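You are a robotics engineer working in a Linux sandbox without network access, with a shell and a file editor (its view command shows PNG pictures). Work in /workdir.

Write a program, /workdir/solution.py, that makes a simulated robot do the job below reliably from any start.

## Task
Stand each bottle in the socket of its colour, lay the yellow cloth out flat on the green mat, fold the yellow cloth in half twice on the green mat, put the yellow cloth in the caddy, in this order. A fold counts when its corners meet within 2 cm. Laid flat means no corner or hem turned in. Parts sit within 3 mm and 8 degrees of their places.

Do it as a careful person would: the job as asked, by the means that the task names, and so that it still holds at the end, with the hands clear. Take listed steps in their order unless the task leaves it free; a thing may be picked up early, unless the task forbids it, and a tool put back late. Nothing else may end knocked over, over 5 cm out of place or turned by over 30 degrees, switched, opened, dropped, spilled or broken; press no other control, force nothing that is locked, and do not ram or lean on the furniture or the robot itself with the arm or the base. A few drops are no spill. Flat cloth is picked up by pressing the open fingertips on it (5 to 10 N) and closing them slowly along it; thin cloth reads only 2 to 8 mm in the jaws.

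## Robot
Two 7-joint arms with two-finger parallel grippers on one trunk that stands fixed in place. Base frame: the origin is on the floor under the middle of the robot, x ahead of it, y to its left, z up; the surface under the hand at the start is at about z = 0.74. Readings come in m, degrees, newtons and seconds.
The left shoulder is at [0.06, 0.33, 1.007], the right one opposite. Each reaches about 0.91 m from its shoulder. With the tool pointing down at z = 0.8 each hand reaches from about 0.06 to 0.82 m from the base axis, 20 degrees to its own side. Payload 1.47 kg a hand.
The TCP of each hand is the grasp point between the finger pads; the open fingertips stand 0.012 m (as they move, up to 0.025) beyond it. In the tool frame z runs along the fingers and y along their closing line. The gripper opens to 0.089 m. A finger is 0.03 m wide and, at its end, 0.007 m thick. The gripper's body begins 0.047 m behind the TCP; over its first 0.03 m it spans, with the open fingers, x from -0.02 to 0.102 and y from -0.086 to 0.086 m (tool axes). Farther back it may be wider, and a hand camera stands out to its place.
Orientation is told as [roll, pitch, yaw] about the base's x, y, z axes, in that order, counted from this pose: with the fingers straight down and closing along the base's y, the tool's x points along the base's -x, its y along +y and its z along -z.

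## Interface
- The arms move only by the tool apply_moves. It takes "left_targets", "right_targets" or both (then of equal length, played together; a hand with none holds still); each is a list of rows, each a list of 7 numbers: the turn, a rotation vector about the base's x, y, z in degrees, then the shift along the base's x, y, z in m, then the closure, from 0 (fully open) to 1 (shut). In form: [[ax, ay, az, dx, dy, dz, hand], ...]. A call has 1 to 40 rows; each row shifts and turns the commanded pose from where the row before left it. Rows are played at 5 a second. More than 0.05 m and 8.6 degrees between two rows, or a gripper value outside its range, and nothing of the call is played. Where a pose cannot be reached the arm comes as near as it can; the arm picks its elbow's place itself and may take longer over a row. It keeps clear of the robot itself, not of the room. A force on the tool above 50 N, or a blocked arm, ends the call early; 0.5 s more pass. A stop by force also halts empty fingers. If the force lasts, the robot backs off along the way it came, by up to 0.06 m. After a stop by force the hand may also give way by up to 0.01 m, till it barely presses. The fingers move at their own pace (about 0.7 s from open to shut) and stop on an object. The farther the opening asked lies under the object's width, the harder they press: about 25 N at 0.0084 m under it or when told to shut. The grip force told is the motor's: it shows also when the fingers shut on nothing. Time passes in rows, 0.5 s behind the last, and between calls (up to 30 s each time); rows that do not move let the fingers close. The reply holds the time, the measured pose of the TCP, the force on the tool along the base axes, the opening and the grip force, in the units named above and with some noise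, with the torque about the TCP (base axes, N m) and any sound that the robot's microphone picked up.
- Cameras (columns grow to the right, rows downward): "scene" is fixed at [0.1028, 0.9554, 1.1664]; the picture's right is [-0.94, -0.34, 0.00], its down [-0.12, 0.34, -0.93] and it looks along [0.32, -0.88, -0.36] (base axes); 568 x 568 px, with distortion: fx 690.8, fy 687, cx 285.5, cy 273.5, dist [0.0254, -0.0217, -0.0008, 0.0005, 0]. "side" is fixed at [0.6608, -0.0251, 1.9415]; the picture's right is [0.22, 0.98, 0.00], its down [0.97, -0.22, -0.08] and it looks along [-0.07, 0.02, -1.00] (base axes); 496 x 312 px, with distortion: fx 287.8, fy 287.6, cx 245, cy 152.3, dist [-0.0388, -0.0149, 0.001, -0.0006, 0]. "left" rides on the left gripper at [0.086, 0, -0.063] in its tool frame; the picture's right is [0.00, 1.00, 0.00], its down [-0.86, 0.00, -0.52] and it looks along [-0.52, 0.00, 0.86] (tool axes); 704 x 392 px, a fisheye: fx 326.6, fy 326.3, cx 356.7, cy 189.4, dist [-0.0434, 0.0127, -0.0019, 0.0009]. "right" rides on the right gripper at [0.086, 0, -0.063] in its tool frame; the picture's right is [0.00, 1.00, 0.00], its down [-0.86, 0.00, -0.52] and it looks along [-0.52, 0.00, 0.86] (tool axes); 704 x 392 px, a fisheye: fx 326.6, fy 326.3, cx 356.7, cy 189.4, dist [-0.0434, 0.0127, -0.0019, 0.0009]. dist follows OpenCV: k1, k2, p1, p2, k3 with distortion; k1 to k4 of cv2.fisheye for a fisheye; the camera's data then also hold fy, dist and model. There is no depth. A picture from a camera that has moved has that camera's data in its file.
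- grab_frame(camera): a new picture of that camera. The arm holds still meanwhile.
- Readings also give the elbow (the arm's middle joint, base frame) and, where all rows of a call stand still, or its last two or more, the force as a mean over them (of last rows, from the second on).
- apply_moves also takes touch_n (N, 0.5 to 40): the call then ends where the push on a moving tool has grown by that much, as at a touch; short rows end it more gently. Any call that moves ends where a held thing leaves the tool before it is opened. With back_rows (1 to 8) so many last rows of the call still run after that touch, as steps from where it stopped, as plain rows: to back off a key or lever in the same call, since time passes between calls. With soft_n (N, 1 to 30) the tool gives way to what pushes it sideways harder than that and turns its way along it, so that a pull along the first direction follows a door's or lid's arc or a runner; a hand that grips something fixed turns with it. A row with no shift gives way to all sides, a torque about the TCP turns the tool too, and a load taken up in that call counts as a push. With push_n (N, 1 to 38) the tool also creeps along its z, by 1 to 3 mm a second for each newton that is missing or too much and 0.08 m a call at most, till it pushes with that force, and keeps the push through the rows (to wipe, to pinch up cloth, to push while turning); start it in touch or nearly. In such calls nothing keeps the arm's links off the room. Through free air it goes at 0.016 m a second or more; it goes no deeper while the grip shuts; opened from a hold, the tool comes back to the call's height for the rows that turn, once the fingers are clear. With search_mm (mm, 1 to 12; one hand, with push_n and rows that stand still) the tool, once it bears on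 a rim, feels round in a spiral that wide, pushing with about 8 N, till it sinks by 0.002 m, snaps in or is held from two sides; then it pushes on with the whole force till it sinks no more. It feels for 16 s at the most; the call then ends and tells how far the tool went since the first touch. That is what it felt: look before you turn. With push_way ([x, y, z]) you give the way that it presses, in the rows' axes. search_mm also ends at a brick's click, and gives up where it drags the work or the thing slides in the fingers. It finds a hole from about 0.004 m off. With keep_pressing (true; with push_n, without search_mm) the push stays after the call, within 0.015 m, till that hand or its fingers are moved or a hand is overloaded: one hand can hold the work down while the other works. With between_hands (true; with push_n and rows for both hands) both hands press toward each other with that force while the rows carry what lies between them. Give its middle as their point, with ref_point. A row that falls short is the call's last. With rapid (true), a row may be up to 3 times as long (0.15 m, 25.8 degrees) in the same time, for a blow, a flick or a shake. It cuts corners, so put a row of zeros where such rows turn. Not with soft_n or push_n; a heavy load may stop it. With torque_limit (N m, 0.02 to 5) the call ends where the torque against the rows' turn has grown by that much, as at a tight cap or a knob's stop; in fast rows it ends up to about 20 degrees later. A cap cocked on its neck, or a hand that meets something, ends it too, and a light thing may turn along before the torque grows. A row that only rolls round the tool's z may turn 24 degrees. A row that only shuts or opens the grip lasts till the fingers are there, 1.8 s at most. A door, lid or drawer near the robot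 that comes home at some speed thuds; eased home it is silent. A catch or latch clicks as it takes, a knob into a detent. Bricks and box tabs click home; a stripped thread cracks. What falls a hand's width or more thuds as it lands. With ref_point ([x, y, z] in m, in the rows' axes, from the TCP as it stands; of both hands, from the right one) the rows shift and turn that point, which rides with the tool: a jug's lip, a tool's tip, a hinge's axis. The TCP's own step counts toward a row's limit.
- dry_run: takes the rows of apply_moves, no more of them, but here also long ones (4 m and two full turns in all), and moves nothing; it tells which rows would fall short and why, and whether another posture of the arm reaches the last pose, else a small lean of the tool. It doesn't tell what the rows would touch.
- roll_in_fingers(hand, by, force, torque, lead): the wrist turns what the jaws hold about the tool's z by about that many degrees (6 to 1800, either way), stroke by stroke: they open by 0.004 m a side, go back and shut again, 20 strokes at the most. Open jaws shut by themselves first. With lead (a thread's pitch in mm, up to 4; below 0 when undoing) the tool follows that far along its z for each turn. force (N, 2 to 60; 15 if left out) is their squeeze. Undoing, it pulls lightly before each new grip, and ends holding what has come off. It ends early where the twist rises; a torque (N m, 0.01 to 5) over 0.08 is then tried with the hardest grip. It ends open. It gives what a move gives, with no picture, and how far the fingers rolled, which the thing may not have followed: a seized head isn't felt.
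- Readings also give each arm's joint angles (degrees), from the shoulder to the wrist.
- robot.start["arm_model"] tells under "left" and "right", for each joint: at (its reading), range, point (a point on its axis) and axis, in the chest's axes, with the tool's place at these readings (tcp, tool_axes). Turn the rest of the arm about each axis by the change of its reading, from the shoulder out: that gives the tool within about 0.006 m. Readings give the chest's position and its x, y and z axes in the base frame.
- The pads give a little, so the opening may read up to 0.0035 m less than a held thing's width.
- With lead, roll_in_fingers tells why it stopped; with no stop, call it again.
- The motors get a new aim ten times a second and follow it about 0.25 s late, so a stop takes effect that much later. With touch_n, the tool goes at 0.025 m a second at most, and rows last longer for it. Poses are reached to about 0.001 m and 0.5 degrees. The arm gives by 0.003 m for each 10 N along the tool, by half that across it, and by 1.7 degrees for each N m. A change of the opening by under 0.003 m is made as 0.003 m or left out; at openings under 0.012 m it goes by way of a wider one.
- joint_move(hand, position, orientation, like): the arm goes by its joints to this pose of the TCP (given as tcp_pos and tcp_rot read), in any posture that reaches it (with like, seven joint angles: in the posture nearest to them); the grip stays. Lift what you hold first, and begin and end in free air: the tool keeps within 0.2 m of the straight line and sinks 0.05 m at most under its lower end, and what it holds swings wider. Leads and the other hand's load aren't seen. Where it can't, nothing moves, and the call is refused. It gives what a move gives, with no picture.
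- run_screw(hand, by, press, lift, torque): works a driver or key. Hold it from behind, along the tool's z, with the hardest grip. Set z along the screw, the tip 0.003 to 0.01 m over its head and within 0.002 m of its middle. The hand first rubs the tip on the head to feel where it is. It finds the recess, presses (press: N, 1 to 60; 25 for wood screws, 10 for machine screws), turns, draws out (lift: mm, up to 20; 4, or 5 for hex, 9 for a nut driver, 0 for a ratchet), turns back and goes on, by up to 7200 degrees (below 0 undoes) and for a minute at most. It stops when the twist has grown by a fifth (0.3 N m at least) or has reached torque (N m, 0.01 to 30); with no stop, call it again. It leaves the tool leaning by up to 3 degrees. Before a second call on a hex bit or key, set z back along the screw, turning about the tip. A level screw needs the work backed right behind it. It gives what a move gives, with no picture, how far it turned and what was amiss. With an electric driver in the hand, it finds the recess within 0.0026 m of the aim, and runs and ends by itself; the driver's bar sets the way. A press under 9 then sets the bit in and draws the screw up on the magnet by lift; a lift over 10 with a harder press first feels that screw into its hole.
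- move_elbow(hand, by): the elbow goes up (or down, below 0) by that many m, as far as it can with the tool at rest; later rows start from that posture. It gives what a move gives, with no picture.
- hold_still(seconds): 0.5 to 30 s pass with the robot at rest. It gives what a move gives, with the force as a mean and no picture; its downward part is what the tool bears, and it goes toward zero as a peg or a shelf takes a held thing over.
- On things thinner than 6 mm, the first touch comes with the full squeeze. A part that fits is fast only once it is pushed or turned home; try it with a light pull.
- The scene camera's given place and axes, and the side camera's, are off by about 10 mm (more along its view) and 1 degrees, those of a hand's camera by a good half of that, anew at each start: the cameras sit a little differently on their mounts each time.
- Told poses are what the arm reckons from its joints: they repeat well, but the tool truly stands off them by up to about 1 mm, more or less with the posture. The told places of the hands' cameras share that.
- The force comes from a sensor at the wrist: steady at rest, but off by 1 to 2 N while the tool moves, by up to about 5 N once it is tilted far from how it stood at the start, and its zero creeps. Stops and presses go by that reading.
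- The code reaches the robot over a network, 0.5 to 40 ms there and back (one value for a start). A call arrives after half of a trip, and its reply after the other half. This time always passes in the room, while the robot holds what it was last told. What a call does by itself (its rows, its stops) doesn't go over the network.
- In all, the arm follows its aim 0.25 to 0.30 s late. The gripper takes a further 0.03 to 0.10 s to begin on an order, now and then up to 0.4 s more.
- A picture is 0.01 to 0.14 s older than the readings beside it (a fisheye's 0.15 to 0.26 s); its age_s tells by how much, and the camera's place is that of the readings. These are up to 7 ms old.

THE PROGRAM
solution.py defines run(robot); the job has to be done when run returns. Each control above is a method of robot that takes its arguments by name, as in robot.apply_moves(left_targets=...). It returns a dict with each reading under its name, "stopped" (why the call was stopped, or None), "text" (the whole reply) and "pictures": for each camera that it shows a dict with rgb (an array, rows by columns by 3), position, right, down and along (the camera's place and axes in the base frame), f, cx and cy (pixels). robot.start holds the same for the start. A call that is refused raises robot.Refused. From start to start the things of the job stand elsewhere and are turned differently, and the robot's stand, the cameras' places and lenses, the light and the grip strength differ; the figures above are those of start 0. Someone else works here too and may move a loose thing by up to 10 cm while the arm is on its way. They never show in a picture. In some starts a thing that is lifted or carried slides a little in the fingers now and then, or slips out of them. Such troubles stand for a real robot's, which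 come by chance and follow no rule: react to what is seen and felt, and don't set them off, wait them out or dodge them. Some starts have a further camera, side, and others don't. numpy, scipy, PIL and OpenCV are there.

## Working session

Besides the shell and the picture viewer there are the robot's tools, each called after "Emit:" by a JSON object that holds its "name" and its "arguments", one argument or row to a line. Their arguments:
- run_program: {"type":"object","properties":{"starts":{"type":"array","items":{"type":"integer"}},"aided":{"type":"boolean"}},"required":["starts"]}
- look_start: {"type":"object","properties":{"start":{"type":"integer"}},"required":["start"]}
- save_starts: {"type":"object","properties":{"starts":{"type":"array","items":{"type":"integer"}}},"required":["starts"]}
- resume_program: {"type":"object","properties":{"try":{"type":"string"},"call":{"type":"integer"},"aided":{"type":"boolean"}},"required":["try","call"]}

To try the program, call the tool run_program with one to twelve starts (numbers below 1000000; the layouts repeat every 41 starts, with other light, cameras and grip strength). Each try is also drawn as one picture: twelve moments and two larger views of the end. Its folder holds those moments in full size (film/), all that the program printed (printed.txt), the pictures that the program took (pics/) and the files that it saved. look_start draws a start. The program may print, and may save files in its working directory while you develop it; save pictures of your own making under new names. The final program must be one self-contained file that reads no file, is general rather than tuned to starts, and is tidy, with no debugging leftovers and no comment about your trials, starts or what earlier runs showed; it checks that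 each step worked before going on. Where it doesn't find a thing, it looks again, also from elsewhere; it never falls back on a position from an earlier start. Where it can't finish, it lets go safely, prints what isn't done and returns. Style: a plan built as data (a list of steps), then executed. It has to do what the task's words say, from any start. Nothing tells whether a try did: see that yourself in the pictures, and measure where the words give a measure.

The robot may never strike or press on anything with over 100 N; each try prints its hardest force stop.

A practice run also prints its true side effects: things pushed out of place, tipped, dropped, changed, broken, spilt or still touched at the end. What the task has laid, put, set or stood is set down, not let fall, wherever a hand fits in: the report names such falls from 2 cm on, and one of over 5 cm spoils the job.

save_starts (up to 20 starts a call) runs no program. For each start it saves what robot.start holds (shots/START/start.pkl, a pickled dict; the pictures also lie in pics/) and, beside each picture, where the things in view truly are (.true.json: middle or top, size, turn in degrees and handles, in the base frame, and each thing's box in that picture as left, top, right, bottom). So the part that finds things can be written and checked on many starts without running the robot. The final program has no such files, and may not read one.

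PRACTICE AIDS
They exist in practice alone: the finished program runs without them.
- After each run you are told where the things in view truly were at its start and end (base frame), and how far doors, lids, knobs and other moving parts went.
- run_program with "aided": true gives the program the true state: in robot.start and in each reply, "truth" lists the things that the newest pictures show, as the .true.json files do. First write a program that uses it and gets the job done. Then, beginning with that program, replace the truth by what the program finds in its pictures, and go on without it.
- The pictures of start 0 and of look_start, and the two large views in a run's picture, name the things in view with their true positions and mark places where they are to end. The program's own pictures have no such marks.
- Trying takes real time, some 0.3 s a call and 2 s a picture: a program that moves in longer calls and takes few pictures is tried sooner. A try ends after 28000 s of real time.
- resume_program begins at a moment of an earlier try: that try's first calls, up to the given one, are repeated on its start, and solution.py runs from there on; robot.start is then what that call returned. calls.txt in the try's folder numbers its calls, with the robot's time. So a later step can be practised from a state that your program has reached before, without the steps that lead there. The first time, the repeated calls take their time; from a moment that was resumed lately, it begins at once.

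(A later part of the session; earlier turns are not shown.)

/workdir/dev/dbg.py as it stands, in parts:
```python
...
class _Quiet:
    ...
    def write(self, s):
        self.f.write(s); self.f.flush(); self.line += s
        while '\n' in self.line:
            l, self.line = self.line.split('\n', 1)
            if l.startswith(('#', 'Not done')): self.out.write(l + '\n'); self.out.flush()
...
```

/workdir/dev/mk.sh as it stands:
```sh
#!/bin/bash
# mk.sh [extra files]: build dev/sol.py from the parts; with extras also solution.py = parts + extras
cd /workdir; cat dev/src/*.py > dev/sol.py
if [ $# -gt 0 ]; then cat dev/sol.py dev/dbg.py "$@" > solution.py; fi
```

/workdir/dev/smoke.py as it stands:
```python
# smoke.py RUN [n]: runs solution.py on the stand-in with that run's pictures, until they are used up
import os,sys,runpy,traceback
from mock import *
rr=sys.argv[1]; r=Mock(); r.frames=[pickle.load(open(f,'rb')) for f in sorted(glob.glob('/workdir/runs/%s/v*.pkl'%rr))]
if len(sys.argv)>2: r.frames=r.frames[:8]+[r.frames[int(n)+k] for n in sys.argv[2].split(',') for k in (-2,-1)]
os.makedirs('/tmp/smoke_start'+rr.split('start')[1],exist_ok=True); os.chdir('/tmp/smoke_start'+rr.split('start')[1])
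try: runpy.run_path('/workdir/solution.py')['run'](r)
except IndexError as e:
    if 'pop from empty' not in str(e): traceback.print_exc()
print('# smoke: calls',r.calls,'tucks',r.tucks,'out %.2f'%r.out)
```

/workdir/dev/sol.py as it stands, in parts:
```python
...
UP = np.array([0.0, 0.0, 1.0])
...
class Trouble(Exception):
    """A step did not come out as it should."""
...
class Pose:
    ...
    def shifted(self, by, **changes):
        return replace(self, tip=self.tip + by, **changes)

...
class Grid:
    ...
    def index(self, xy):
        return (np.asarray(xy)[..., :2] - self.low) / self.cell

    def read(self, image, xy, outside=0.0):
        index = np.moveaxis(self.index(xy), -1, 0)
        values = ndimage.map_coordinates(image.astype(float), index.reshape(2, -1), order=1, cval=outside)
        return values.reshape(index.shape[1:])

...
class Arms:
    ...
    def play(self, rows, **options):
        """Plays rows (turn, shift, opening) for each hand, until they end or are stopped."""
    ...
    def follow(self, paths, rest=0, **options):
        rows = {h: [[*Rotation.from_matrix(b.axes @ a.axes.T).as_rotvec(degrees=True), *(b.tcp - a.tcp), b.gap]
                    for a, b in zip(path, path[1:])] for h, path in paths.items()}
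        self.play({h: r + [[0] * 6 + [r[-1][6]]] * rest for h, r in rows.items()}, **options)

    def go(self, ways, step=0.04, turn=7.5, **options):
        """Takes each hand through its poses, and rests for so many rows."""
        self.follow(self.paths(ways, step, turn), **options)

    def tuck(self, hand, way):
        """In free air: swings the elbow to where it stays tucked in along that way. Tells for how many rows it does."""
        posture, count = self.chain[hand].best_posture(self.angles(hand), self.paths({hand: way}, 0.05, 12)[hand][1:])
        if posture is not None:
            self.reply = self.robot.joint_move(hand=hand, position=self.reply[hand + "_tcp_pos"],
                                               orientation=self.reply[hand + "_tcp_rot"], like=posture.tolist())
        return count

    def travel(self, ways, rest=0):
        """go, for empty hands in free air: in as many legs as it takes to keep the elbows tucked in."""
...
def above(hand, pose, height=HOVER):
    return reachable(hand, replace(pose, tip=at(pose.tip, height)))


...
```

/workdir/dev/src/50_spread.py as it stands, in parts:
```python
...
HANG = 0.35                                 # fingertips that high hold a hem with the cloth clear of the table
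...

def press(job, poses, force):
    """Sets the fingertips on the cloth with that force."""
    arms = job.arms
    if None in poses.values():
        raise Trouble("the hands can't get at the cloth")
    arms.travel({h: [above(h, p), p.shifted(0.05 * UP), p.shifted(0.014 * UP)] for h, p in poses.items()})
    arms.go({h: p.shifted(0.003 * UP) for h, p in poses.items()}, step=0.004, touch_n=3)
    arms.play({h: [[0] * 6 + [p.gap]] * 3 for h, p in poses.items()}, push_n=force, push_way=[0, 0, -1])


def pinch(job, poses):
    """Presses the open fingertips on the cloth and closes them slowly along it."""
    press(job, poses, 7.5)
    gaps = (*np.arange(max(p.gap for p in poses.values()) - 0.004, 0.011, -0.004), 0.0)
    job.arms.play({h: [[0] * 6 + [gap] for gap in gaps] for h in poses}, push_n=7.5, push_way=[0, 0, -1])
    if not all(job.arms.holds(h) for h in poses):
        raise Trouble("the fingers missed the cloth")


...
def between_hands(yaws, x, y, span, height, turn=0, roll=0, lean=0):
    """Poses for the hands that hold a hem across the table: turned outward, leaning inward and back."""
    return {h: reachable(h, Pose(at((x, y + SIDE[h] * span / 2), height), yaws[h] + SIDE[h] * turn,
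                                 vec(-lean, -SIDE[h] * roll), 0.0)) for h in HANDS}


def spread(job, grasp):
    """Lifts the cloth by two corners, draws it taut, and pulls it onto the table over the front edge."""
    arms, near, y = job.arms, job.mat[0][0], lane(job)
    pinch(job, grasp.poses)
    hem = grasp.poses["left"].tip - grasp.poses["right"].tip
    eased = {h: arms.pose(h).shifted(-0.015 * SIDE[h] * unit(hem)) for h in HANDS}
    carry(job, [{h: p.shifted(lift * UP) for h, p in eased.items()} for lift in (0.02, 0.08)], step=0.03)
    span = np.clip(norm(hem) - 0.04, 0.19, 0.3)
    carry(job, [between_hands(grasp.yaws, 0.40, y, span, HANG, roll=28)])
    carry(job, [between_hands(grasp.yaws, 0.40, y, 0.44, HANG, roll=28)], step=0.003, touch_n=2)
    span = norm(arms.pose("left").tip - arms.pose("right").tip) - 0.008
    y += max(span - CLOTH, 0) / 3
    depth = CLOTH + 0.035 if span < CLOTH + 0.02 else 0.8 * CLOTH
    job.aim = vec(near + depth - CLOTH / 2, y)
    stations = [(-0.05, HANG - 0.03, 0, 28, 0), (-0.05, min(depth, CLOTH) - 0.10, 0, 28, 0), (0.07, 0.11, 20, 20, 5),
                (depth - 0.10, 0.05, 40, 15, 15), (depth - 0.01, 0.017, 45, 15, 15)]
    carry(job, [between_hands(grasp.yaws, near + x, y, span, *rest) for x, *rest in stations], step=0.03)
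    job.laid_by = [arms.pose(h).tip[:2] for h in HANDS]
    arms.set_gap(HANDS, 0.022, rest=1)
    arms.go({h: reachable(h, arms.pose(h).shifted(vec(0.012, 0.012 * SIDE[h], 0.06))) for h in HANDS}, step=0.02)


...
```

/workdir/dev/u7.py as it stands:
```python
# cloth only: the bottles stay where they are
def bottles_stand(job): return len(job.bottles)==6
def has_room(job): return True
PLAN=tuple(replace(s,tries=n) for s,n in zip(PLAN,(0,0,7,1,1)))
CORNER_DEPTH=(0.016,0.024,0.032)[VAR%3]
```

```bash
cd /workdir; python3 - <<'E'
p='dev/src/50_spread.py'; s=open(p).read()
a=s.index('def press(job'); b=s.index('    gaps = (*np.arange')
s=s[:a]+'''def press(job, poses, force, onward=()):
    """Sets the fingertips on the cloth with that force, the elbows placed for the stations that follow."""
    arms = job.arms
    if None in poses.values():
        raise Trouble("the hands can't get at the cloth")
    arms.travel({h: above(h, p) for h, p in poses.items()})
    for hand, pose in poses.items():
        arms.tuck(hand, [pose, *(station[hand] for station in onward)])
    arms.go({h: [p.shifted(0.05 * UP), p.shifted(0.014 * UP)] for h, p in poses.items()})
    arms.go({h: p.shifted(0.003 * UP) for h, p in poses.items()}, step=0.004, touch_n=3)
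    arms.play({h: [[0] * 6 + [p.gap]] * 3 for h, p in poses.items()}, push_n=force, push_way=[0, 0, -1])


def pinch(job, poses, onward=()):
    """Presses the open fingertips on the cloth and closes them slowly along it."""
    press(job, poses, 7.5, onward)
'''+s[b:]
s=s.replace('''    pinch(job, grasp.poses)
''','''    pinch(job, grasp.poses, [between_hands(grasp.yaws, 0.40, y, span, HANG, roll=28) for span in (0.2, 0.38)])
''')
open(p,'w').write(s)
E
dev/mk.sh dev/rep.py dev/u7.py; cd dev; python3 smoke.py 037_start9 10,12,18,20,22 | tail -7; python3 smoke.py 042_start3 10,12,14,14,14 | tail -1
```

```text
# look 10 start A0.18 |0.19 z 8 1 5 29 t0
# look 12 spread(3?,0) A0.87 |0.84 z 1 8 1 17 t0
# look 14 spread(2,1) A1.03 box 312 312 314 316 f5 |0.99 z 8 2 13 3 d 305 308 434 437 t0
# look 16 fold_first A0.52 box 158 158 314 316 f6 |0.50 z 7 3 1 5 d 6 8 t0
# look 18 fold_second A0.27 box 156 162 163 164 f9 |0.27 z 13 13 3 1 d 15 xy 9 t0
# real 16
# smoke: calls 78 tucks 18 out 0.44
# smoke: calls 80 tucks 15 out 0.44
```

Emit:
{"name": "run_program", "arguments": {
  "starts": [1,3,19,42,44,60,83,85,101],
  "aided": true
}}

```text
start 1: the program ran to its end; ended at 245 s after 127 calls; force stops 0; side effects: none; picture: runs/044_start1/film.png
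truly, at the start (base frame, m): bike wash bottle middle [0.368, -0.117, 0.803], turned -110.0 degrees; wet lube bottle middle [0.36, -0.039, 0.799], turned -97.0 degrees; chain cleaner bottle middle [0.37, 0.035, 0.798], turned -84.0 degrees; dry lube bottle middle [0.472, 0.037, 0.799], turned -70.0 degrees; frame polish bottle middle [0.465, -0.035, 0.794], turned -70.0 degrees; tyre sealant bottle middle [0.474, -0.115, 0.801], turned -70.0 degrees; yellow cloth middle [0.503, 0.299, 0.76], its own corners [[0.525, 0.154, 0.741], [0.514, 0.3, 0.741], [0.388, 0.401, 0.741], [0.598, 0.312, 0.741]], 30% lying open; green mat top [0.56, 0.125, 0.74], turned -90.0 degrees; caddy top [0.425, -0.041, 0.744], turned -90.0 degrees; folded red jersey middle [0.455, -0.375, 0.771], turned -89.0 degrees; care caddy middle [0.46, -0.075, 0.755], turned -90.0 degrees; folded red jersey middle [0.465, -0.37, 0.75], turned -91.0 degrees
truly, at the end (base frame, m): bike wash bottle middle [0.368, -0.117, 0.803], turned -110.0 degrees; wet lube bottle middle [0.36, -0.039, 0.799], turned -97.0 degrees; chain cleaner bottle middle [0.37, 0.035, 0.798], turned -84.0 degrees; dry lube bottle middle [0.472, 0.037, 0.799], turned -70.0 degrees; frame polish bottle middle [0.465, -0.035, 0.794], turned -70.0 degrees; tyre sealant bottle middle [0.474, -0.115, 0.801], turned -70.0 degrees; yellow cloth middle [0.418, 0.43, 0.752], its own corners [[0.335, 0.351, 0.741], [0.353, 0.403, 0.741], [0.372, 0.361, 0.741], [0.342, 0.354, 0.741]], 25% lying open; green mat top [0.56, 0.125, 0.74], turned -90.0 degrees; caddy top [0.425, -0.041, 0.744], turned -90.0 degrees; new bearing middle [0.588, 0.613, 0.762], turned -90.0 degrees; scrap tin middle [0.675, 0.575, 0.754], turned -90.0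 degrees
# look 10 start A0.29 |0.30 z 1 1 1 1 t54
# look 12 spread(2,3) A1.01 box 306 310 312 318 f12 |0.98 z 4 1 1 1 d 292 305 422 438 t108
# look 16+ draw_back A1.03 box 309 312 313 321 f11 |0.98 z 3 1 1 1 d 300 311 429 443 t132
# look 18 iron A1.03 box 309 311 313 319 f4 |0.99 z 3 1 1 1 d 312 314 437 451 t167
# look 20 fold_first A0.52 box 155 157 312 319 f9 |0.51 z 3 1 1 1 d 8 32 t211
# look 22 fold_second A0.25 box 146 147 156 156 f8 |0.25 z 1 1 1 1 d 55 xy 55 t245
# real 366

start 3: the program ran to its end; ended at 175 s after 84 calls; force stops 0; side effects: none; picture: runs/044_start3/film.png
truly, at the start (base frame, m): bike wash bottle middle [0.318, -0.117, 0.803], turned -110.0 degrees; wet lube bottle middle [0.31, -0.039, 0.799], turned -97.0 degrees; chain cleaner bottle middle [0.32, 0.035, 0.798], turned -84.0 degrees; dry lube bottle middle [0.422, 0.037, 0.799], turned -70.0 degrees; frame polish bottle middle [0.415, -0.035, 0.794], turned -70.0 degrees; tyre sealant bottle middle [0.424, -0.115, 0.801], turned -70.0 degrees; yellow cloth middle [0.466, 0.319, 0.761], its own corners [[0.502, 0.197, 0.743], [0.498, 0.316, 0.741], [0.348, 0.429, 0.741], [0.551, 0.316, 0.746]], 30% lying open; green mat top [0.51, 0.125, 0.74], turned -90.0 degrees; caddy top [0.375, -0.041, 0.744], turned -90.0 degrees; folded red jersey middle [0.405, -0.375, 0.771], turned -89.0 degrees; care caddy middle [0.41, -0.075, 0.755], turned -90.0 degrees; folded red jersey middle [0.415, -0.37, 0.75], turned -91.0 degrees; red junior jersey middle [0.723, 0.35, 0.772], its own corners (two of the hem, then the upper outer ends) [[0.644, 0.345, 0.741], [0.716, 0.353, 0.741], [0.772, 0.251, 0.741], [0.668, 0.426, 0.741]], the middle of its top edge [0.807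, 0.327, 0.745], 21% lying open
truly, at the end (base frame, m): bike wash bottle middle [0.318, -0.117, 0.803], turned -110.0 degrees; wet lube bottle middle [0.31, -0.039, 0.799], turned -97.0 degrees; chain cleaner bottle middle [0.32, 0.035, 0.798], turned -84.0 degrees; dry lube bottle middle [0.422, 0.037, 0.799], turned -70.0 degrees; frame polish bottle middle [0.415, -0.035, 0.794], turned -70.0 degrees; tyre sealant bottle middle [0.424, -0.115, 0.801], turned -70.0 degrees; yellow cloth middle [0.366, 0.392, 0.751], its own corners [[0.288, 0.32, 0.743], [0.327, 0.349, 0.741], [0.33, 0.334, 0.744], [0.3, 0.319, 0.754]], 25% lying open; green mat top [0.51, 0.125, 0.74], turned -90.0 degrees; caddy top [0.375, -0.041, 0.744], turned -90.0 degrees; new bearing middle [0.538, 0.613, 0.762], turned -90.0 degrees; scrap tin middle [0.625, 0.575, 0.754], turned -90.0 degrees; care caddy middle [0.41, -0.075, 0.755], turned -90.0 degrees
# look 10 start A0.30 |0.30 z 3 1 1 6 t51
# look 12 spread(2,3) A1.02 box 310 313 313 313 f8 |0.97 z 3 1 2 1 d 305 307 427 447 t99
# look 14 fold_first A0.53 box 155 160 314 320 f11 |0.50 z 6 1 1 3 d 11 27 t145
# look 16 fold_second A0.25 box 148 153 154 166 f8 |0.25 z 3 1 4 14 d 49 xy 49 t175
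# real 291

start 19: the program ran to its end; ended at 176 s after 84 calls; force stops 0; side effects: none; picture: runs/044_start19/film.png
truly, at the start (base frame, m): bike wash bottle middle [0.318, -0.217, 0.803], turned -110.0 degrees; wet lube bottle middle [0.31, -0.139, 0.799], turned -97.0 degrees; chain cleaner bottle middle [0.32, -0.065, 0.798], turned -84.0 degrees; dry lube bottle middle [0.422, -0.063, 0.799], turned -70.0 degrees; frame polish bottle middle [0.415, -0.135, 0.794], turned -70.0 degrees; tyre sealant bottle middle [0.424, -0.215, 0.801], turned -70.0 degrees; yellow cloth middle [0.449, 0.246, 0.758], its own corners [[0.466, 0.093, 0.743], [0.447, 0.229, 0.741], [0.354, 0.35, 0.741], [0.551, 0.264, 0.741]], 31% lying open; green mat top [0.51, 0.025, 0.74], turned -90.0 degrees; caddy top [0.375, -0.141, 0.744], turned -90.0 degrees; folded red jersey middle [0.405, -0.475, 0.771], turned -89.0 degrees; folded red jersey middle [0.415, -0.471, 0.75], turned -91.0 degrees; care caddy middle [0.41, -0.175, 0.755], turned -90.0 degrees; red junior jersey middle [0.723, 0.249, 0.772], its own corners (two of the hem, then the upper outer ends) [[0.644, 0.245, 0.741], [0.716, 0.253, 0.741], [0.772, 0.151, 0.741], [0.668, 0.326, 0.741]], the middle of its top edge [0.807, 0.227, 0.745], 21% lying open
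truly, at the end (base frame, m): bike wash bottle middle [0.318, -0.217, 0.803], turned -110.0 degrees; wet lube bottle middle [0.31, -0.139, 0.799], turned -97.0 degrees; chain cleaner bottle middle [0.32, -0.065, 0.798], turned -84.0 degrees; dry lube bottle middle [0.422, -0.063, 0.799], turned -70.0 degrees; frame polish bottle middle [0.415, -0.135, 0.794], turned -70.0 degrees; tyre sealant bottle middle [0.424, -0.215, 0.801], turned -70.0 degrees; yellow cloth middle [0.365, 0.29, 0.746], its own corners [[0.286, 0.213, 0.744], [0.307, 0.228, 0.741], [0.297, 0.212, 0.741], [0.297, 0.21, 0.746]], 26% lying open; green mat top [0.51, 0.025, 0.74], turned -90.0 degrees; caddy top [0.375, -0.141, 0.744], turned -90.0 degrees; new bearing middle [0.538, 0.513, 0.762], turned -90.0 degrees; scrap tin middle [0.625, 0.475, 0.754], turned -90.0 degrees; care caddy middle [0.41, -0.175, 0.755], turned -90.0 degrees
# look 10 start A0.31 |0.31 z 3 1 1 1 t47
# look 12 spread(2?,3) A1.02 box 308 311 313 317 f17 |0.98 z 3 10 2 1 d 291 302 425 436 t95
# look 14 draw_back A1.03 box 309 311 315 319 f8 |0.99 z 3 9 1 2 d 302 312 433 444 t109
# look 16 fold_first A0.53 box 158 159 313 321 f6 |0.53 z 4 12 8 1 d 4 9 t146
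# look 18 fold_second A0.26 box 154 155 157 161 f12 |0.26 z 4 1 1 6 d 26 xy 26 t176
# real 292

start 42: the program ran to its end; ended at 270 s after 136 calls; force stops 0; side effects: none; picture: runs/044_start42/film.png
truly, at the start (base frame, m): bike wash bottle middle [0.368, -0.117, 0.803], turned -110.0 degrees; wet lube bottle middle [0.36, -0.039, 0.799], turned -97.0 degrees; chain cleaner bottle middle [0.37, 0.035, 0.798], turned -84.0 degrees; dry lube bottle middle [0.472, 0.037, 0.799], turned -70.0 degrees; frame polish bottle middle [0.465, -0.035, 0.794], turned -70.0 degrees; tyre sealant bottle middle [0.474, -0.115, 0.801], turned -70.0 degrees; yellow cloth middle [0.503, 0.298, 0.76], its own corners [[0.525, 0.154, 0.741], [0.514, 0.299, 0.741], [0.388, 0.4, 0.741], [0.598, 0.312, 0.741]], 30% lying open; green mat top [0.56, 0.125, 0.74], turned -90.0 degrees; caddy top [0.425, -0.041, 0.744], turned -90.0 degrees; folded red jersey middle [0.455, -0.375, 0.771], turned -89.0 degrees; care caddy middle [0.46, -0.075, 0.755], turned -90.0 degrees; folded red jersey middle [0.465, -0.371, 0.75], turned -91.0 degrees
truly, at the end (base frame, m): bike wash bottle middle [0.368, -0.117, 0.803], turned -110.0 degrees; wet lube bottle middle [0.36, -0.039, 0.799], turned -97.0 degrees; chain cleaner bottle middle [0.37, 0.035, 0.798], turned -84.0 degrees; dry lube bottle middle [0.472, 0.037, 0.799], turned -70.0 degrees; frame polish bottle middle [0.465, -0.035, 0.794], turned -70.0 degrees; tyre sealant bottle middle [0.474, -0.115, 0.801], turned -70.0 degrees; yellow cloth middle [0.46, 0.284, 0.741], its own corners [[0.625, 0.139, 0.746], [0.582, 0.428, 0.758], [0.292, 0.427, 0.741], [0.338, 0.136, 0.766]], 98% lying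 open; green mat top [0.56, 0.125, 0.74], turned -90.0 degrees; caddy top [0.425, -0.041, 0.744], turned -90.0 degrees; new bearing middle [0.588, 0.613, 0.762], turned -90.0 degrees; care caddy middle [0.46, -0.075, 0.755], turned -90.0 degrees; scrap tin middle [0.675, 0.575, 0.754], turned -90.0 degrees
# look 10 start A0.29 |0.30 z 1 1 1 1 t53
# look 12 spread(2,3) A1.00 box 307 310 312 316 f31 |0.97 z 3 1 1 1 d 263 270 373 438 t98
# look 16+ draw_back A1.01 box 308 312 313 317 f30 |0.97 z 3 1 2 1 d 263 279 376 443 t115
# look 18 iron A1.02 box 312 313 314 314 f30 |0.98 z 3 1 7 1 d 271 275 376 445 t150
# look 20 iron A1.02 box 312 313 313 315 f31 |0.98 z 3 1 7 1 d 270 274 375 445 t170
# look 22 spread(1,0) A1.02 box 312 314 316 316 f34 |0.98 z 14 25 1 24 d 268 276 345 434 t208
# look 26+ draw_back A1.02 box 313 314 315 317 f33 |0.98 z 14 25 1 14 d 266 272 339 436 t226
# look 28 iron A1.03 box 307 315 317 319 f32 |0.98 z 6 18 1 26 d 288 290 381 440 t270
Not done: lay the cloth out flat
Not done: fold the cloth in half
Not done: fold the cloth in half again
# real 373

start 44: the program ran to its end; ended at 225 s after 112 calls; force stops 0; side effects: none; picture: runs/044_start44/film.png
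truly, at the start (base frame, m): bike wash bottle middle [0.318, -0.117, 0.803], turned -110.0 degrees; wet lube bottle middle [0.31, -0.039, 0.799], turned -97.0 degrees; chain cleaner bottle middle [0.32, 0.035, 0.798], turned -84.0 degrees; dry lube bottle middle [0.422, 0.037, 0.799], turned -70.0 degrees; frame polish bottle middle [0.415, -0.035, 0.794], turned -70.0 degrees; tyre sealant bottle middle [0.424, -0.115, 0.801], turned -70.0 degrees; yellow cloth middle [0.466, 0.319, 0.761], its own corners [[0.502, 0.196, 0.743], [0.498, 0.315, 0.741], [0.348, 0.428, 0.741], [0.551, 0.316, 0.746]], 30% lying open; green mat top [0.51, 0.125, 0.74], turned -90.0 degrees; caddy top [0.375, -0.041, 0.744], turned -90.0 degrees; folded red jersey middle [0.405, -0.375, 0.771], turned -89.0 degrees; folded red jersey middle [0.415, -0.371, 0.75], turned -91.0 degrees; care caddy middle [0.41, -0.075, 0.755], turned -90.0 degrees
truly, at the end (base frame, m): bike wash bottle middle [0.318, -0.117, 0.803], turned -110.0 degrees; wet lube bottle middle [0.31, -0.039, 0.799], turned -97.0 degrees; chain cleaner bottle middle [0.32, 0.035, 0.798], turned -84.0 degrees; dry lube bottle middle [0.422, 0.037, 0.799], turned -70.0 degrees; frame polish bottle middle [0.415, -0.035, 0.794], turned -70.0 degrees; tyre sealant bottle middle [0.424, -0.115, 0.801], turned -70.0 degrees; yellow cloth middle [0.367, 0.395, 0.748], its own corners [[0.297, 0.318, 0.741], [0.31, 0.38, 0.743], [0.34, 0.362, 0.757], [0.313, 0.318, 0.744]], 25% lying open; green mat top [0.51, 0.125, 0.74], turned -90.0 degrees; caddy top [0.375, -0.041, 0.744], turned -90.0 degrees; new bearing middle [0.538, 0.613, 0.762], turned -90.0 degrees; scrap tin middle [0.625, 0.575, 0.754], turned -90.0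 degrees; care caddy middle [0.41, -0.075, 0.755], turned -90.0 degrees
# look 10 start A0.30 |0.30 z 3 1 1 6 t50
# look 12 spread(2,3) A0.99 box 298 308 313 319 f22 |0.95 z 2 1 1 1 d 283 292 405 435 t103
# look 16+ draw_back A1.02 box 310 310 312 320 f12 |0.98 z 2 1 2 10 d 296 305 422 442 t123
# look 18 iron A1.03 box 310 311 313 316 f5 |0.99 z 2 1 1 4 d 313 313 437 451 t155
# look 20 fold_first A0.52 box 156 159 317 318 f8 |0.52 z 2 1 1 3 d 11 30 t192
# look 22 fold_second A0.26 box 147 155 157 167 f8 |0.25 z 1 3 17 4 d 64 xy 63 t224
# real 359

start 60: the program ran to its end; ended at 288 s after 139 calls; force stops 0; side effects: club jersey was pushed out of place; picture: runs/044_start60/film.png
truly, at the start (base frame, m): bike wash bottle middle [0.318, -0.217, 0.803], turned -110.0 degrees; wet lube bottle middle [0.31, -0.139, 0.799], turned -97.0 degrees; chain cleaner bottle middle [0.32, -0.065, 0.798], turned -84.0 degrees; dry lube bottle middle [0.422, -0.063, 0.799], turned -70.0 degrees; frame polish bottle middle [0.415, -0.135, 0.794], turned -70.0 degrees; tyre sealant bottle middle [0.424, -0.215, 0.801], turned -70.0 degrees; yellow cloth middle [0.449, 0.246, 0.758], its own corners [[0.466, 0.093, 0.743], [0.447, 0.229, 0.741], [0.354, 0.35, 0.741], [0.551, 0.264, 0.741]], 31% lying open; green mat top [0.51, 0.025, 0.74], turned -90.0 degrees; caddy top [0.375, -0.141, 0.744], turned -90.0 degrees; folded red jersey middle [0.405, -0.475, 0.771], turned -89.0 degrees; folded red jersey middle [0.415, -0.471, 0.75], turned -91.0 degrees; care caddy middle [0.41, -0.175, 0.755], turned -90.0 degrees
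truly, at the end (base frame, m): bike wash bottle middle [0.318, -0.217, 0.803], turned -110.0 degrees; wet lube bottle middle [0.31, -0.139, 0.799], turned -97.0 degrees; chain cleaner bottle middle [0.32, -0.065, 0.798], turned -84.0 degrees; dry lube bottle middle [0.422, -0.063, 0.799], turned -70.0 degrees; frame polish bottle middle [0.415, -0.135, 0.794], turned -70.0 degrees; tyre sealant bottle middle [0.424, -0.215, 0.801], turned -70.0 degrees; yellow cloth middle [0.519, 0.245, 0.746], its own corners [[0.331, 0.204, 0.741], [0.595, 0.079, 0.773], [0.489, 0.306, 0.755], [0.453, 0.354, 0.769]], 59% lying open; green mat top [0.51, 0.025, 0.74], turned -90.0 degrees; caddy top [0.375, -0.141, 0.744], turned -90.0 degrees; red junior jersey middle [0.34, 0.472, 0.763], its own corners (two of the hem, then the upper outer ends) [[0.223, 0.428, 0.749], [0.378, 0.415, 0.742], [0.427, 0.437, 0.743], [0.387, 0.469, 0.765]], the middle of its top edge [0.251, 0.533, 0.751], 19% lying open; new bearing middle [0.538, 0.513, 0.762], turned -90.0 degrees; care caddy middle [0.41, -0.175, 0.755], turned -90.0 degrees; pedal leaflet middle [0.924, -0.085, 0.873], turned -90.0 degrees; scrap tin middle [0.625, 0.475, 0.754], turned -90.0 degrees
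# look 10 start A0.31 |0.31 z 3 1 1 1 t47
# look 12 spread(2?,3) A1.02 box 306 310 313 322 f29 |0.97 z 3 11 1 1 d 279 288 393 444 t91
# look 14 draw_back A1.02 box 303 308 317 324 f30 |0.98 z 2 8 1 1 d 280 291 398 445 t111
# look 16 iron A1.03 box 307 315 316 322 f28 |0.98 z 2 7 1 1 d 286 290 405 444 t144
# look 18 iron A1.02 box 307 313 315 317 f32 |0.98 z 3 7 1 1 d 288 291 405 439 t179
# look 20 spread(2,1) A0.39 |0.38 z -4 29 3 2 t227
# look 22 spread(2?,1?) A0.61 |0.59 z 1 33 15 29 t271
Not done: lay the cloth out flat
Not done: fold the cloth in half
Not done: fold the cloth in half again
# real 528

start 83: the program ran to its end; ended at 312 s after 161 calls; force stops 0; side effects: none; picture: runs/044_start83/film.png
truly, at the start (base frame, m): bike wash bottle middle [0.368, -0.117, 0.803], turned -110.0 degrees; wet lube bottle middle [0.36, -0.039, 0.799], turned -97.0 degrees; chain cleaner bottle middle [0.37, 0.035, 0.798], turned -84.0 degrees; dry lube bottle middle [0.472, 0.037, 0.799], turned -70.0 degrees; frame polish bottle middle [0.465, -0.035, 0.794], turned -70.0 degrees; tyre sealant bottle middle [0.474, -0.115, 0.801], turned -70.0 degrees; yellow cloth middle [0.503, 0.299, 0.76], its own corners [[0.525, 0.154, 0.741], [0.514, 0.3, 0.741], [0.388, 0.401, 0.741], [0.598, 0.312, 0.741]], 30% lying open; green mat top [0.56, 0.125, 0.74], turned -90.0 degrees; caddy top [0.425, -0.041, 0.744], turned -90.0 degrees; folded red jersey middle [0.455, -0.375, 0.771], turned -89.0 degrees; care caddy middle [0.46, -0.075, 0.755], turned -90.0 degrees; folded red jersey middle [0.465, -0.37, 0.75], turned -91.0 degrees
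truly, at the end (base frame, m): bike wash bottle middle [0.368, -0.117, 0.803], turned -110.0 degrees; wet lube bottle middle [0.36, -0.039, 0.799], turned -97.0 degrees; chain cleaner bottle middle [0.37, 0.035, 0.798], turned -84.0 degrees; dry lube bottle middle [0.472, 0.037, 0.799], turned -70.0 degrees; frame polish bottle middle [0.465, -0.035, 0.794], turned -70.0 degrees; tyre sealant bottle middle [0.474, -0.115, 0.801], turned -70.0 degrees; yellow cloth middle [0.531, 0.363, 0.742], its own corners [[0.387, 0.529, 0.741], [0.37, 0.23, 0.741], [0.677, 0.205, 0.741], [0.666, 0.482, 0.757]], 95% lying open; green mat top [0.56, 0.125, 0.74], turned -90.0 degrees; caddy top [0.425, -0.041, 0.744], turned -90.0 degrees; new bearing middle [0.588, 0.613, 0.762], turned -90.0 degrees; scrap tin middle [0.675, 0.576, 0.754], turned -90.0 degrees; short black stem middle [0.78, 0.623, 0.778], turned 0.0 degrees; red steerer sleeve middle [0.59, 0.83, 0.765], turned -90.0 degrees; care caddy middle [0.46, -0.075, 0.755], turned -90.0 degrees; red junior jersey middle [0.773, 0.35, 0.772], its own corners (two of the hem, then the upper outer ends) [[0.694, 0.345, 0.741], [0.766, 0.354, 0.741], [0.822, 0.251, 0.741], [0.718, 0.426, 0.741]], the middle of its top edge [0.857, 0.327, 0.745], 20% lying open
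# look 10 start A0.29 |0.30 z 1 1 1 1 t52
# TROUBLE flatten the cloth slipped from the fingers t79
# look 12 spread(2,3) A0.28 |0.29 z 29 3 1 1 t99
# look 14 spread(3,0?) A0.57 |0.56 z 26 1 1 5 t144
# look 16 spread(3,2) A0.99 box 304 309 311 313 f37 |0.95 z 1 7 5 8 d 250 257 351 435 t185
# look 20+ draw_back A1.01 box 310 313 314 318 f41 |0.98 z 1 7 6 12 d 257 262 357 439 t203
# look 22 iron A1.03 box 314 314 315 316 f34 |0.98 z 1 7 1 8 d 271 273 375 447 t250
# look 24 iron A1.02 box 307 311 312 318 f20 |0.98 z 1 7 1 17 d 285 287 400 445 t274
# TROUBLE flatten the fingers missed the cloth t293
# look 26 spread(2,1) A0.99 box 305 306 308 318 f22 |0.95 z 1 1 1 17 d 278 283 389 435 t312
Not done: lay the cloth out flat
Not done: fold the cloth in half
Not done: fold the cloth in half again
# real 503

start 85: the program ran to its end; ended at 226 s after 118 calls; force stops 0; side effects: none; picture: runs/044_start85/film.png
truly, at the start (base frame, m): bike wash bottle middle [0.318, -0.117, 0.803], turned -110.0 degrees; wet lube bottle middle [0.31, -0.039, 0.799], turned -97.0 degrees; chain cleaner bottle middle [0.32, 0.035, 0.798], turned -84.0 degrees; dry lube bottle middle [0.422, 0.037, 0.799], turned -70.0 degrees; frame polish bottle middle [0.415, -0.035, 0.794], turned -70.0 degrees; tyre sealant bottle middle [0.424, -0.115, 0.801], turned -70.0 degrees; yellow cloth middle [0.466, 0.319, 0.761], its own corners [[0.502, 0.197, 0.743], [0.498, 0.316, 0.741], [0.348, 0.429, 0.741], [0.551, 0.316, 0.746]], 30% lying open; green mat top [0.51, 0.125, 0.74], turned -90.0 degrees; caddy top [0.375, -0.041, 0.744], turned -90.0 degrees; care caddy middle [0.41, -0.075, 0.755], turned -90.0 degrees; folded red jersey middle [0.405, -0.375, 0.771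], turned -89.0 degrees; folded red jersey middle [0.415, -0.37, 0.75], turned -91.0 degrees
truly, at the end (base frame, m): bike wash bottle middle [0.318, -0.117, 0.803], turned -110.0 degrees; wet lube bottle middle [0.31, -0.039, 0.799], turned -97.0 degrees; chain cleaner bottle middle [0.32, 0.035, 0.798], turned -84.0 degrees; dry lube bottle middle [0.422, 0.037, 0.799], turned -70.0 degrees; frame polish bottle middle [0.415, -0.035, 0.794], turned -70.0 degrees; tyre sealant bottle middle [0.424, -0.115, 0.801], turned -70.0 degrees; yellow cloth middle [0.364, 0.39, 0.745], its own corners [[0.283, 0.314, 0.745], [0.299, 0.326, 0.741], [0.287, 0.315, 0.742], [0.291, 0.311, 0.745]], 26% lying open; green mat top [0.51, 0.125, 0.74], turned -90.0 degrees; caddy top [0.375, -0.041, 0.744], turned -90.0 degrees; new bearing middle [0.538, 0.613, 0.762], turned -90.0 degrees; scrap tin middle [0.625, 0.575, 0.754], turned -90.0 degrees; care caddy middle [0.41, -0.075, 0.755], turned -90.0 degrees
# look 10 start A0.30 |0.30 z 3 1 1 6 t53
# look 12 spread(2,3) A0.98 box 301 301 315 321 f38 |0.95 z 2 1 1 1 d 258 264 378 424 t103
# look 16+ draw_back A1.02 box 308 311 313 317 f10 |0.99 z 2 1 1 3 d 298 307 426 443 t125
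# look 18 iron A1.03 box 311 313 314 314 f4 |0.99 z 2 1 1 4 d 312 314 436 451 t157
# look 20 fold_first A0.53 box 157 159 316 321 f3 |0.50 z 3 3 1 1 d 8 8 t196
# look 22 fold_second A0.27 box 154 160 161 161 f10 |0.26 z 5 1 2 5 d 20 xy 20 t226
# real 331

start 101: the program ran to its end; ended at 202 s after 99 calls; force stops 0; side effects: none; picture: runs/044_start101/film.png
truly, at the start (base frame, m): bike wash bottle middle [0.318, -0.217, 0.803], turned -110.0 degrees; wet lube bottle middle [0.31, -0.139, 0.799], turned -97.0 degrees; chain cleaner bottle middle [0.32, -0.065, 0.798], turned -84.0 degrees; dry lube bottle middle [0.422, -0.063, 0.799], turned -70.0 degrees; frame polish bottle middle [0.415, -0.135, 0.794], turned -70.0 degrees; tyre sealant bottle middle [0.424, -0.215, 0.801], turned -70.0 degrees; yellow cloth middle [0.449, 0.246, 0.758], its own corners [[0.466, 0.093, 0.743], [0.447, 0.229, 0.741], [0.354, 0.35, 0.741], [0.551, 0.265, 0.741]], 31% lying open; green mat top [0.51, 0.025, 0.74], turned -90.0 degrees; caddy top [0.375, -0.141, 0.744], turned -90.0 degrees; folded red jersey middle [0.405, -0.475, 0.771], turned -89.0 degrees; folded red jersey middle [0.415, -0.47, 0.75], turned -91.0 degrees; care caddy middle [0.41, -0.175, 0.755], turned -90.0 degrees; red junior jersey middle [0.723, 0.25, 0.772], its own corners (two of the hem, then the upper outer ends) [[0.644, 0.245, 0.741], [0.716, 0.253, 0.741], [0.772, 0.151, 0.741], [0.668, 0.326, 0.741]], the middle of its top edge [0.807, 0.227, 0.745], 21% lying open
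truly, at the end (base frame, m): bike wash bottle middle [0.318, -0.217, 0.803], turned -110.0 degrees; wet lube bottle middle [0.31, -0.139, 0.799], turned -97.0 degrees; chain cleaner bottle middle [0.32, -0.065, 0.798], turned -84.0 degrees; dry lube bottle middle [0.422, -0.063, 0.799], turned -70.0 degrees; frame polish bottle middle [0.415, -0.135, 0.794], turned -70.0 degrees; tyre sealant bottle middle [0.424, -0.215, 0.801], turned -70.0 degrees; yellow cloth middle [0.365, 0.292, 0.749], its own corners [[0.291, 0.217, 0.746], [0.341, 0.267, 0.741], [0.316, 0.241, 0.741], [0.309, 0.221, 0.741]], 26% lying open; green mat top [0.51, 0.025, 0.74], turned -90.0 degrees; caddy top [0.375, -0.141, 0.744], turned -90.0 degrees; new bearing middle [0.538, 0.513, 0.762], turned -90.0 degrees; scrap tin middle [0.625, 0.475, 0.754], turned -90.0 degrees; care caddy middle [0.41, -0.175, 0.755], turned -90.0 degrees
# look 10 start A0.31 |0.31 z 3 1 1 1 t48
# look 12 spread(2?,3) A0.99 box 301 306 315 322 f39 |0.96 z 1 11 1 1 d 255 276 386 421 t88
# look 14 draw_back A1.02 box 308 310 316 318 f19 |0.98 z 1 11 1 6 d 276 308 425 426 t106
# look 16 iron A1.03 box 310 312 312 318 f7 |1.00 z 1 11 1 8 d 312 313 436 450 t140
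# look 18 fold_first A0.52 box 156 159 313 319 f5 |0.51 z 1 9 6 1 d 5 32 t172
# look 20 fold_second A0.27 box 151 156 161 165 f7 |0.26 z 6 1 1 1 d 71 xy 71 t202
# real 327
```

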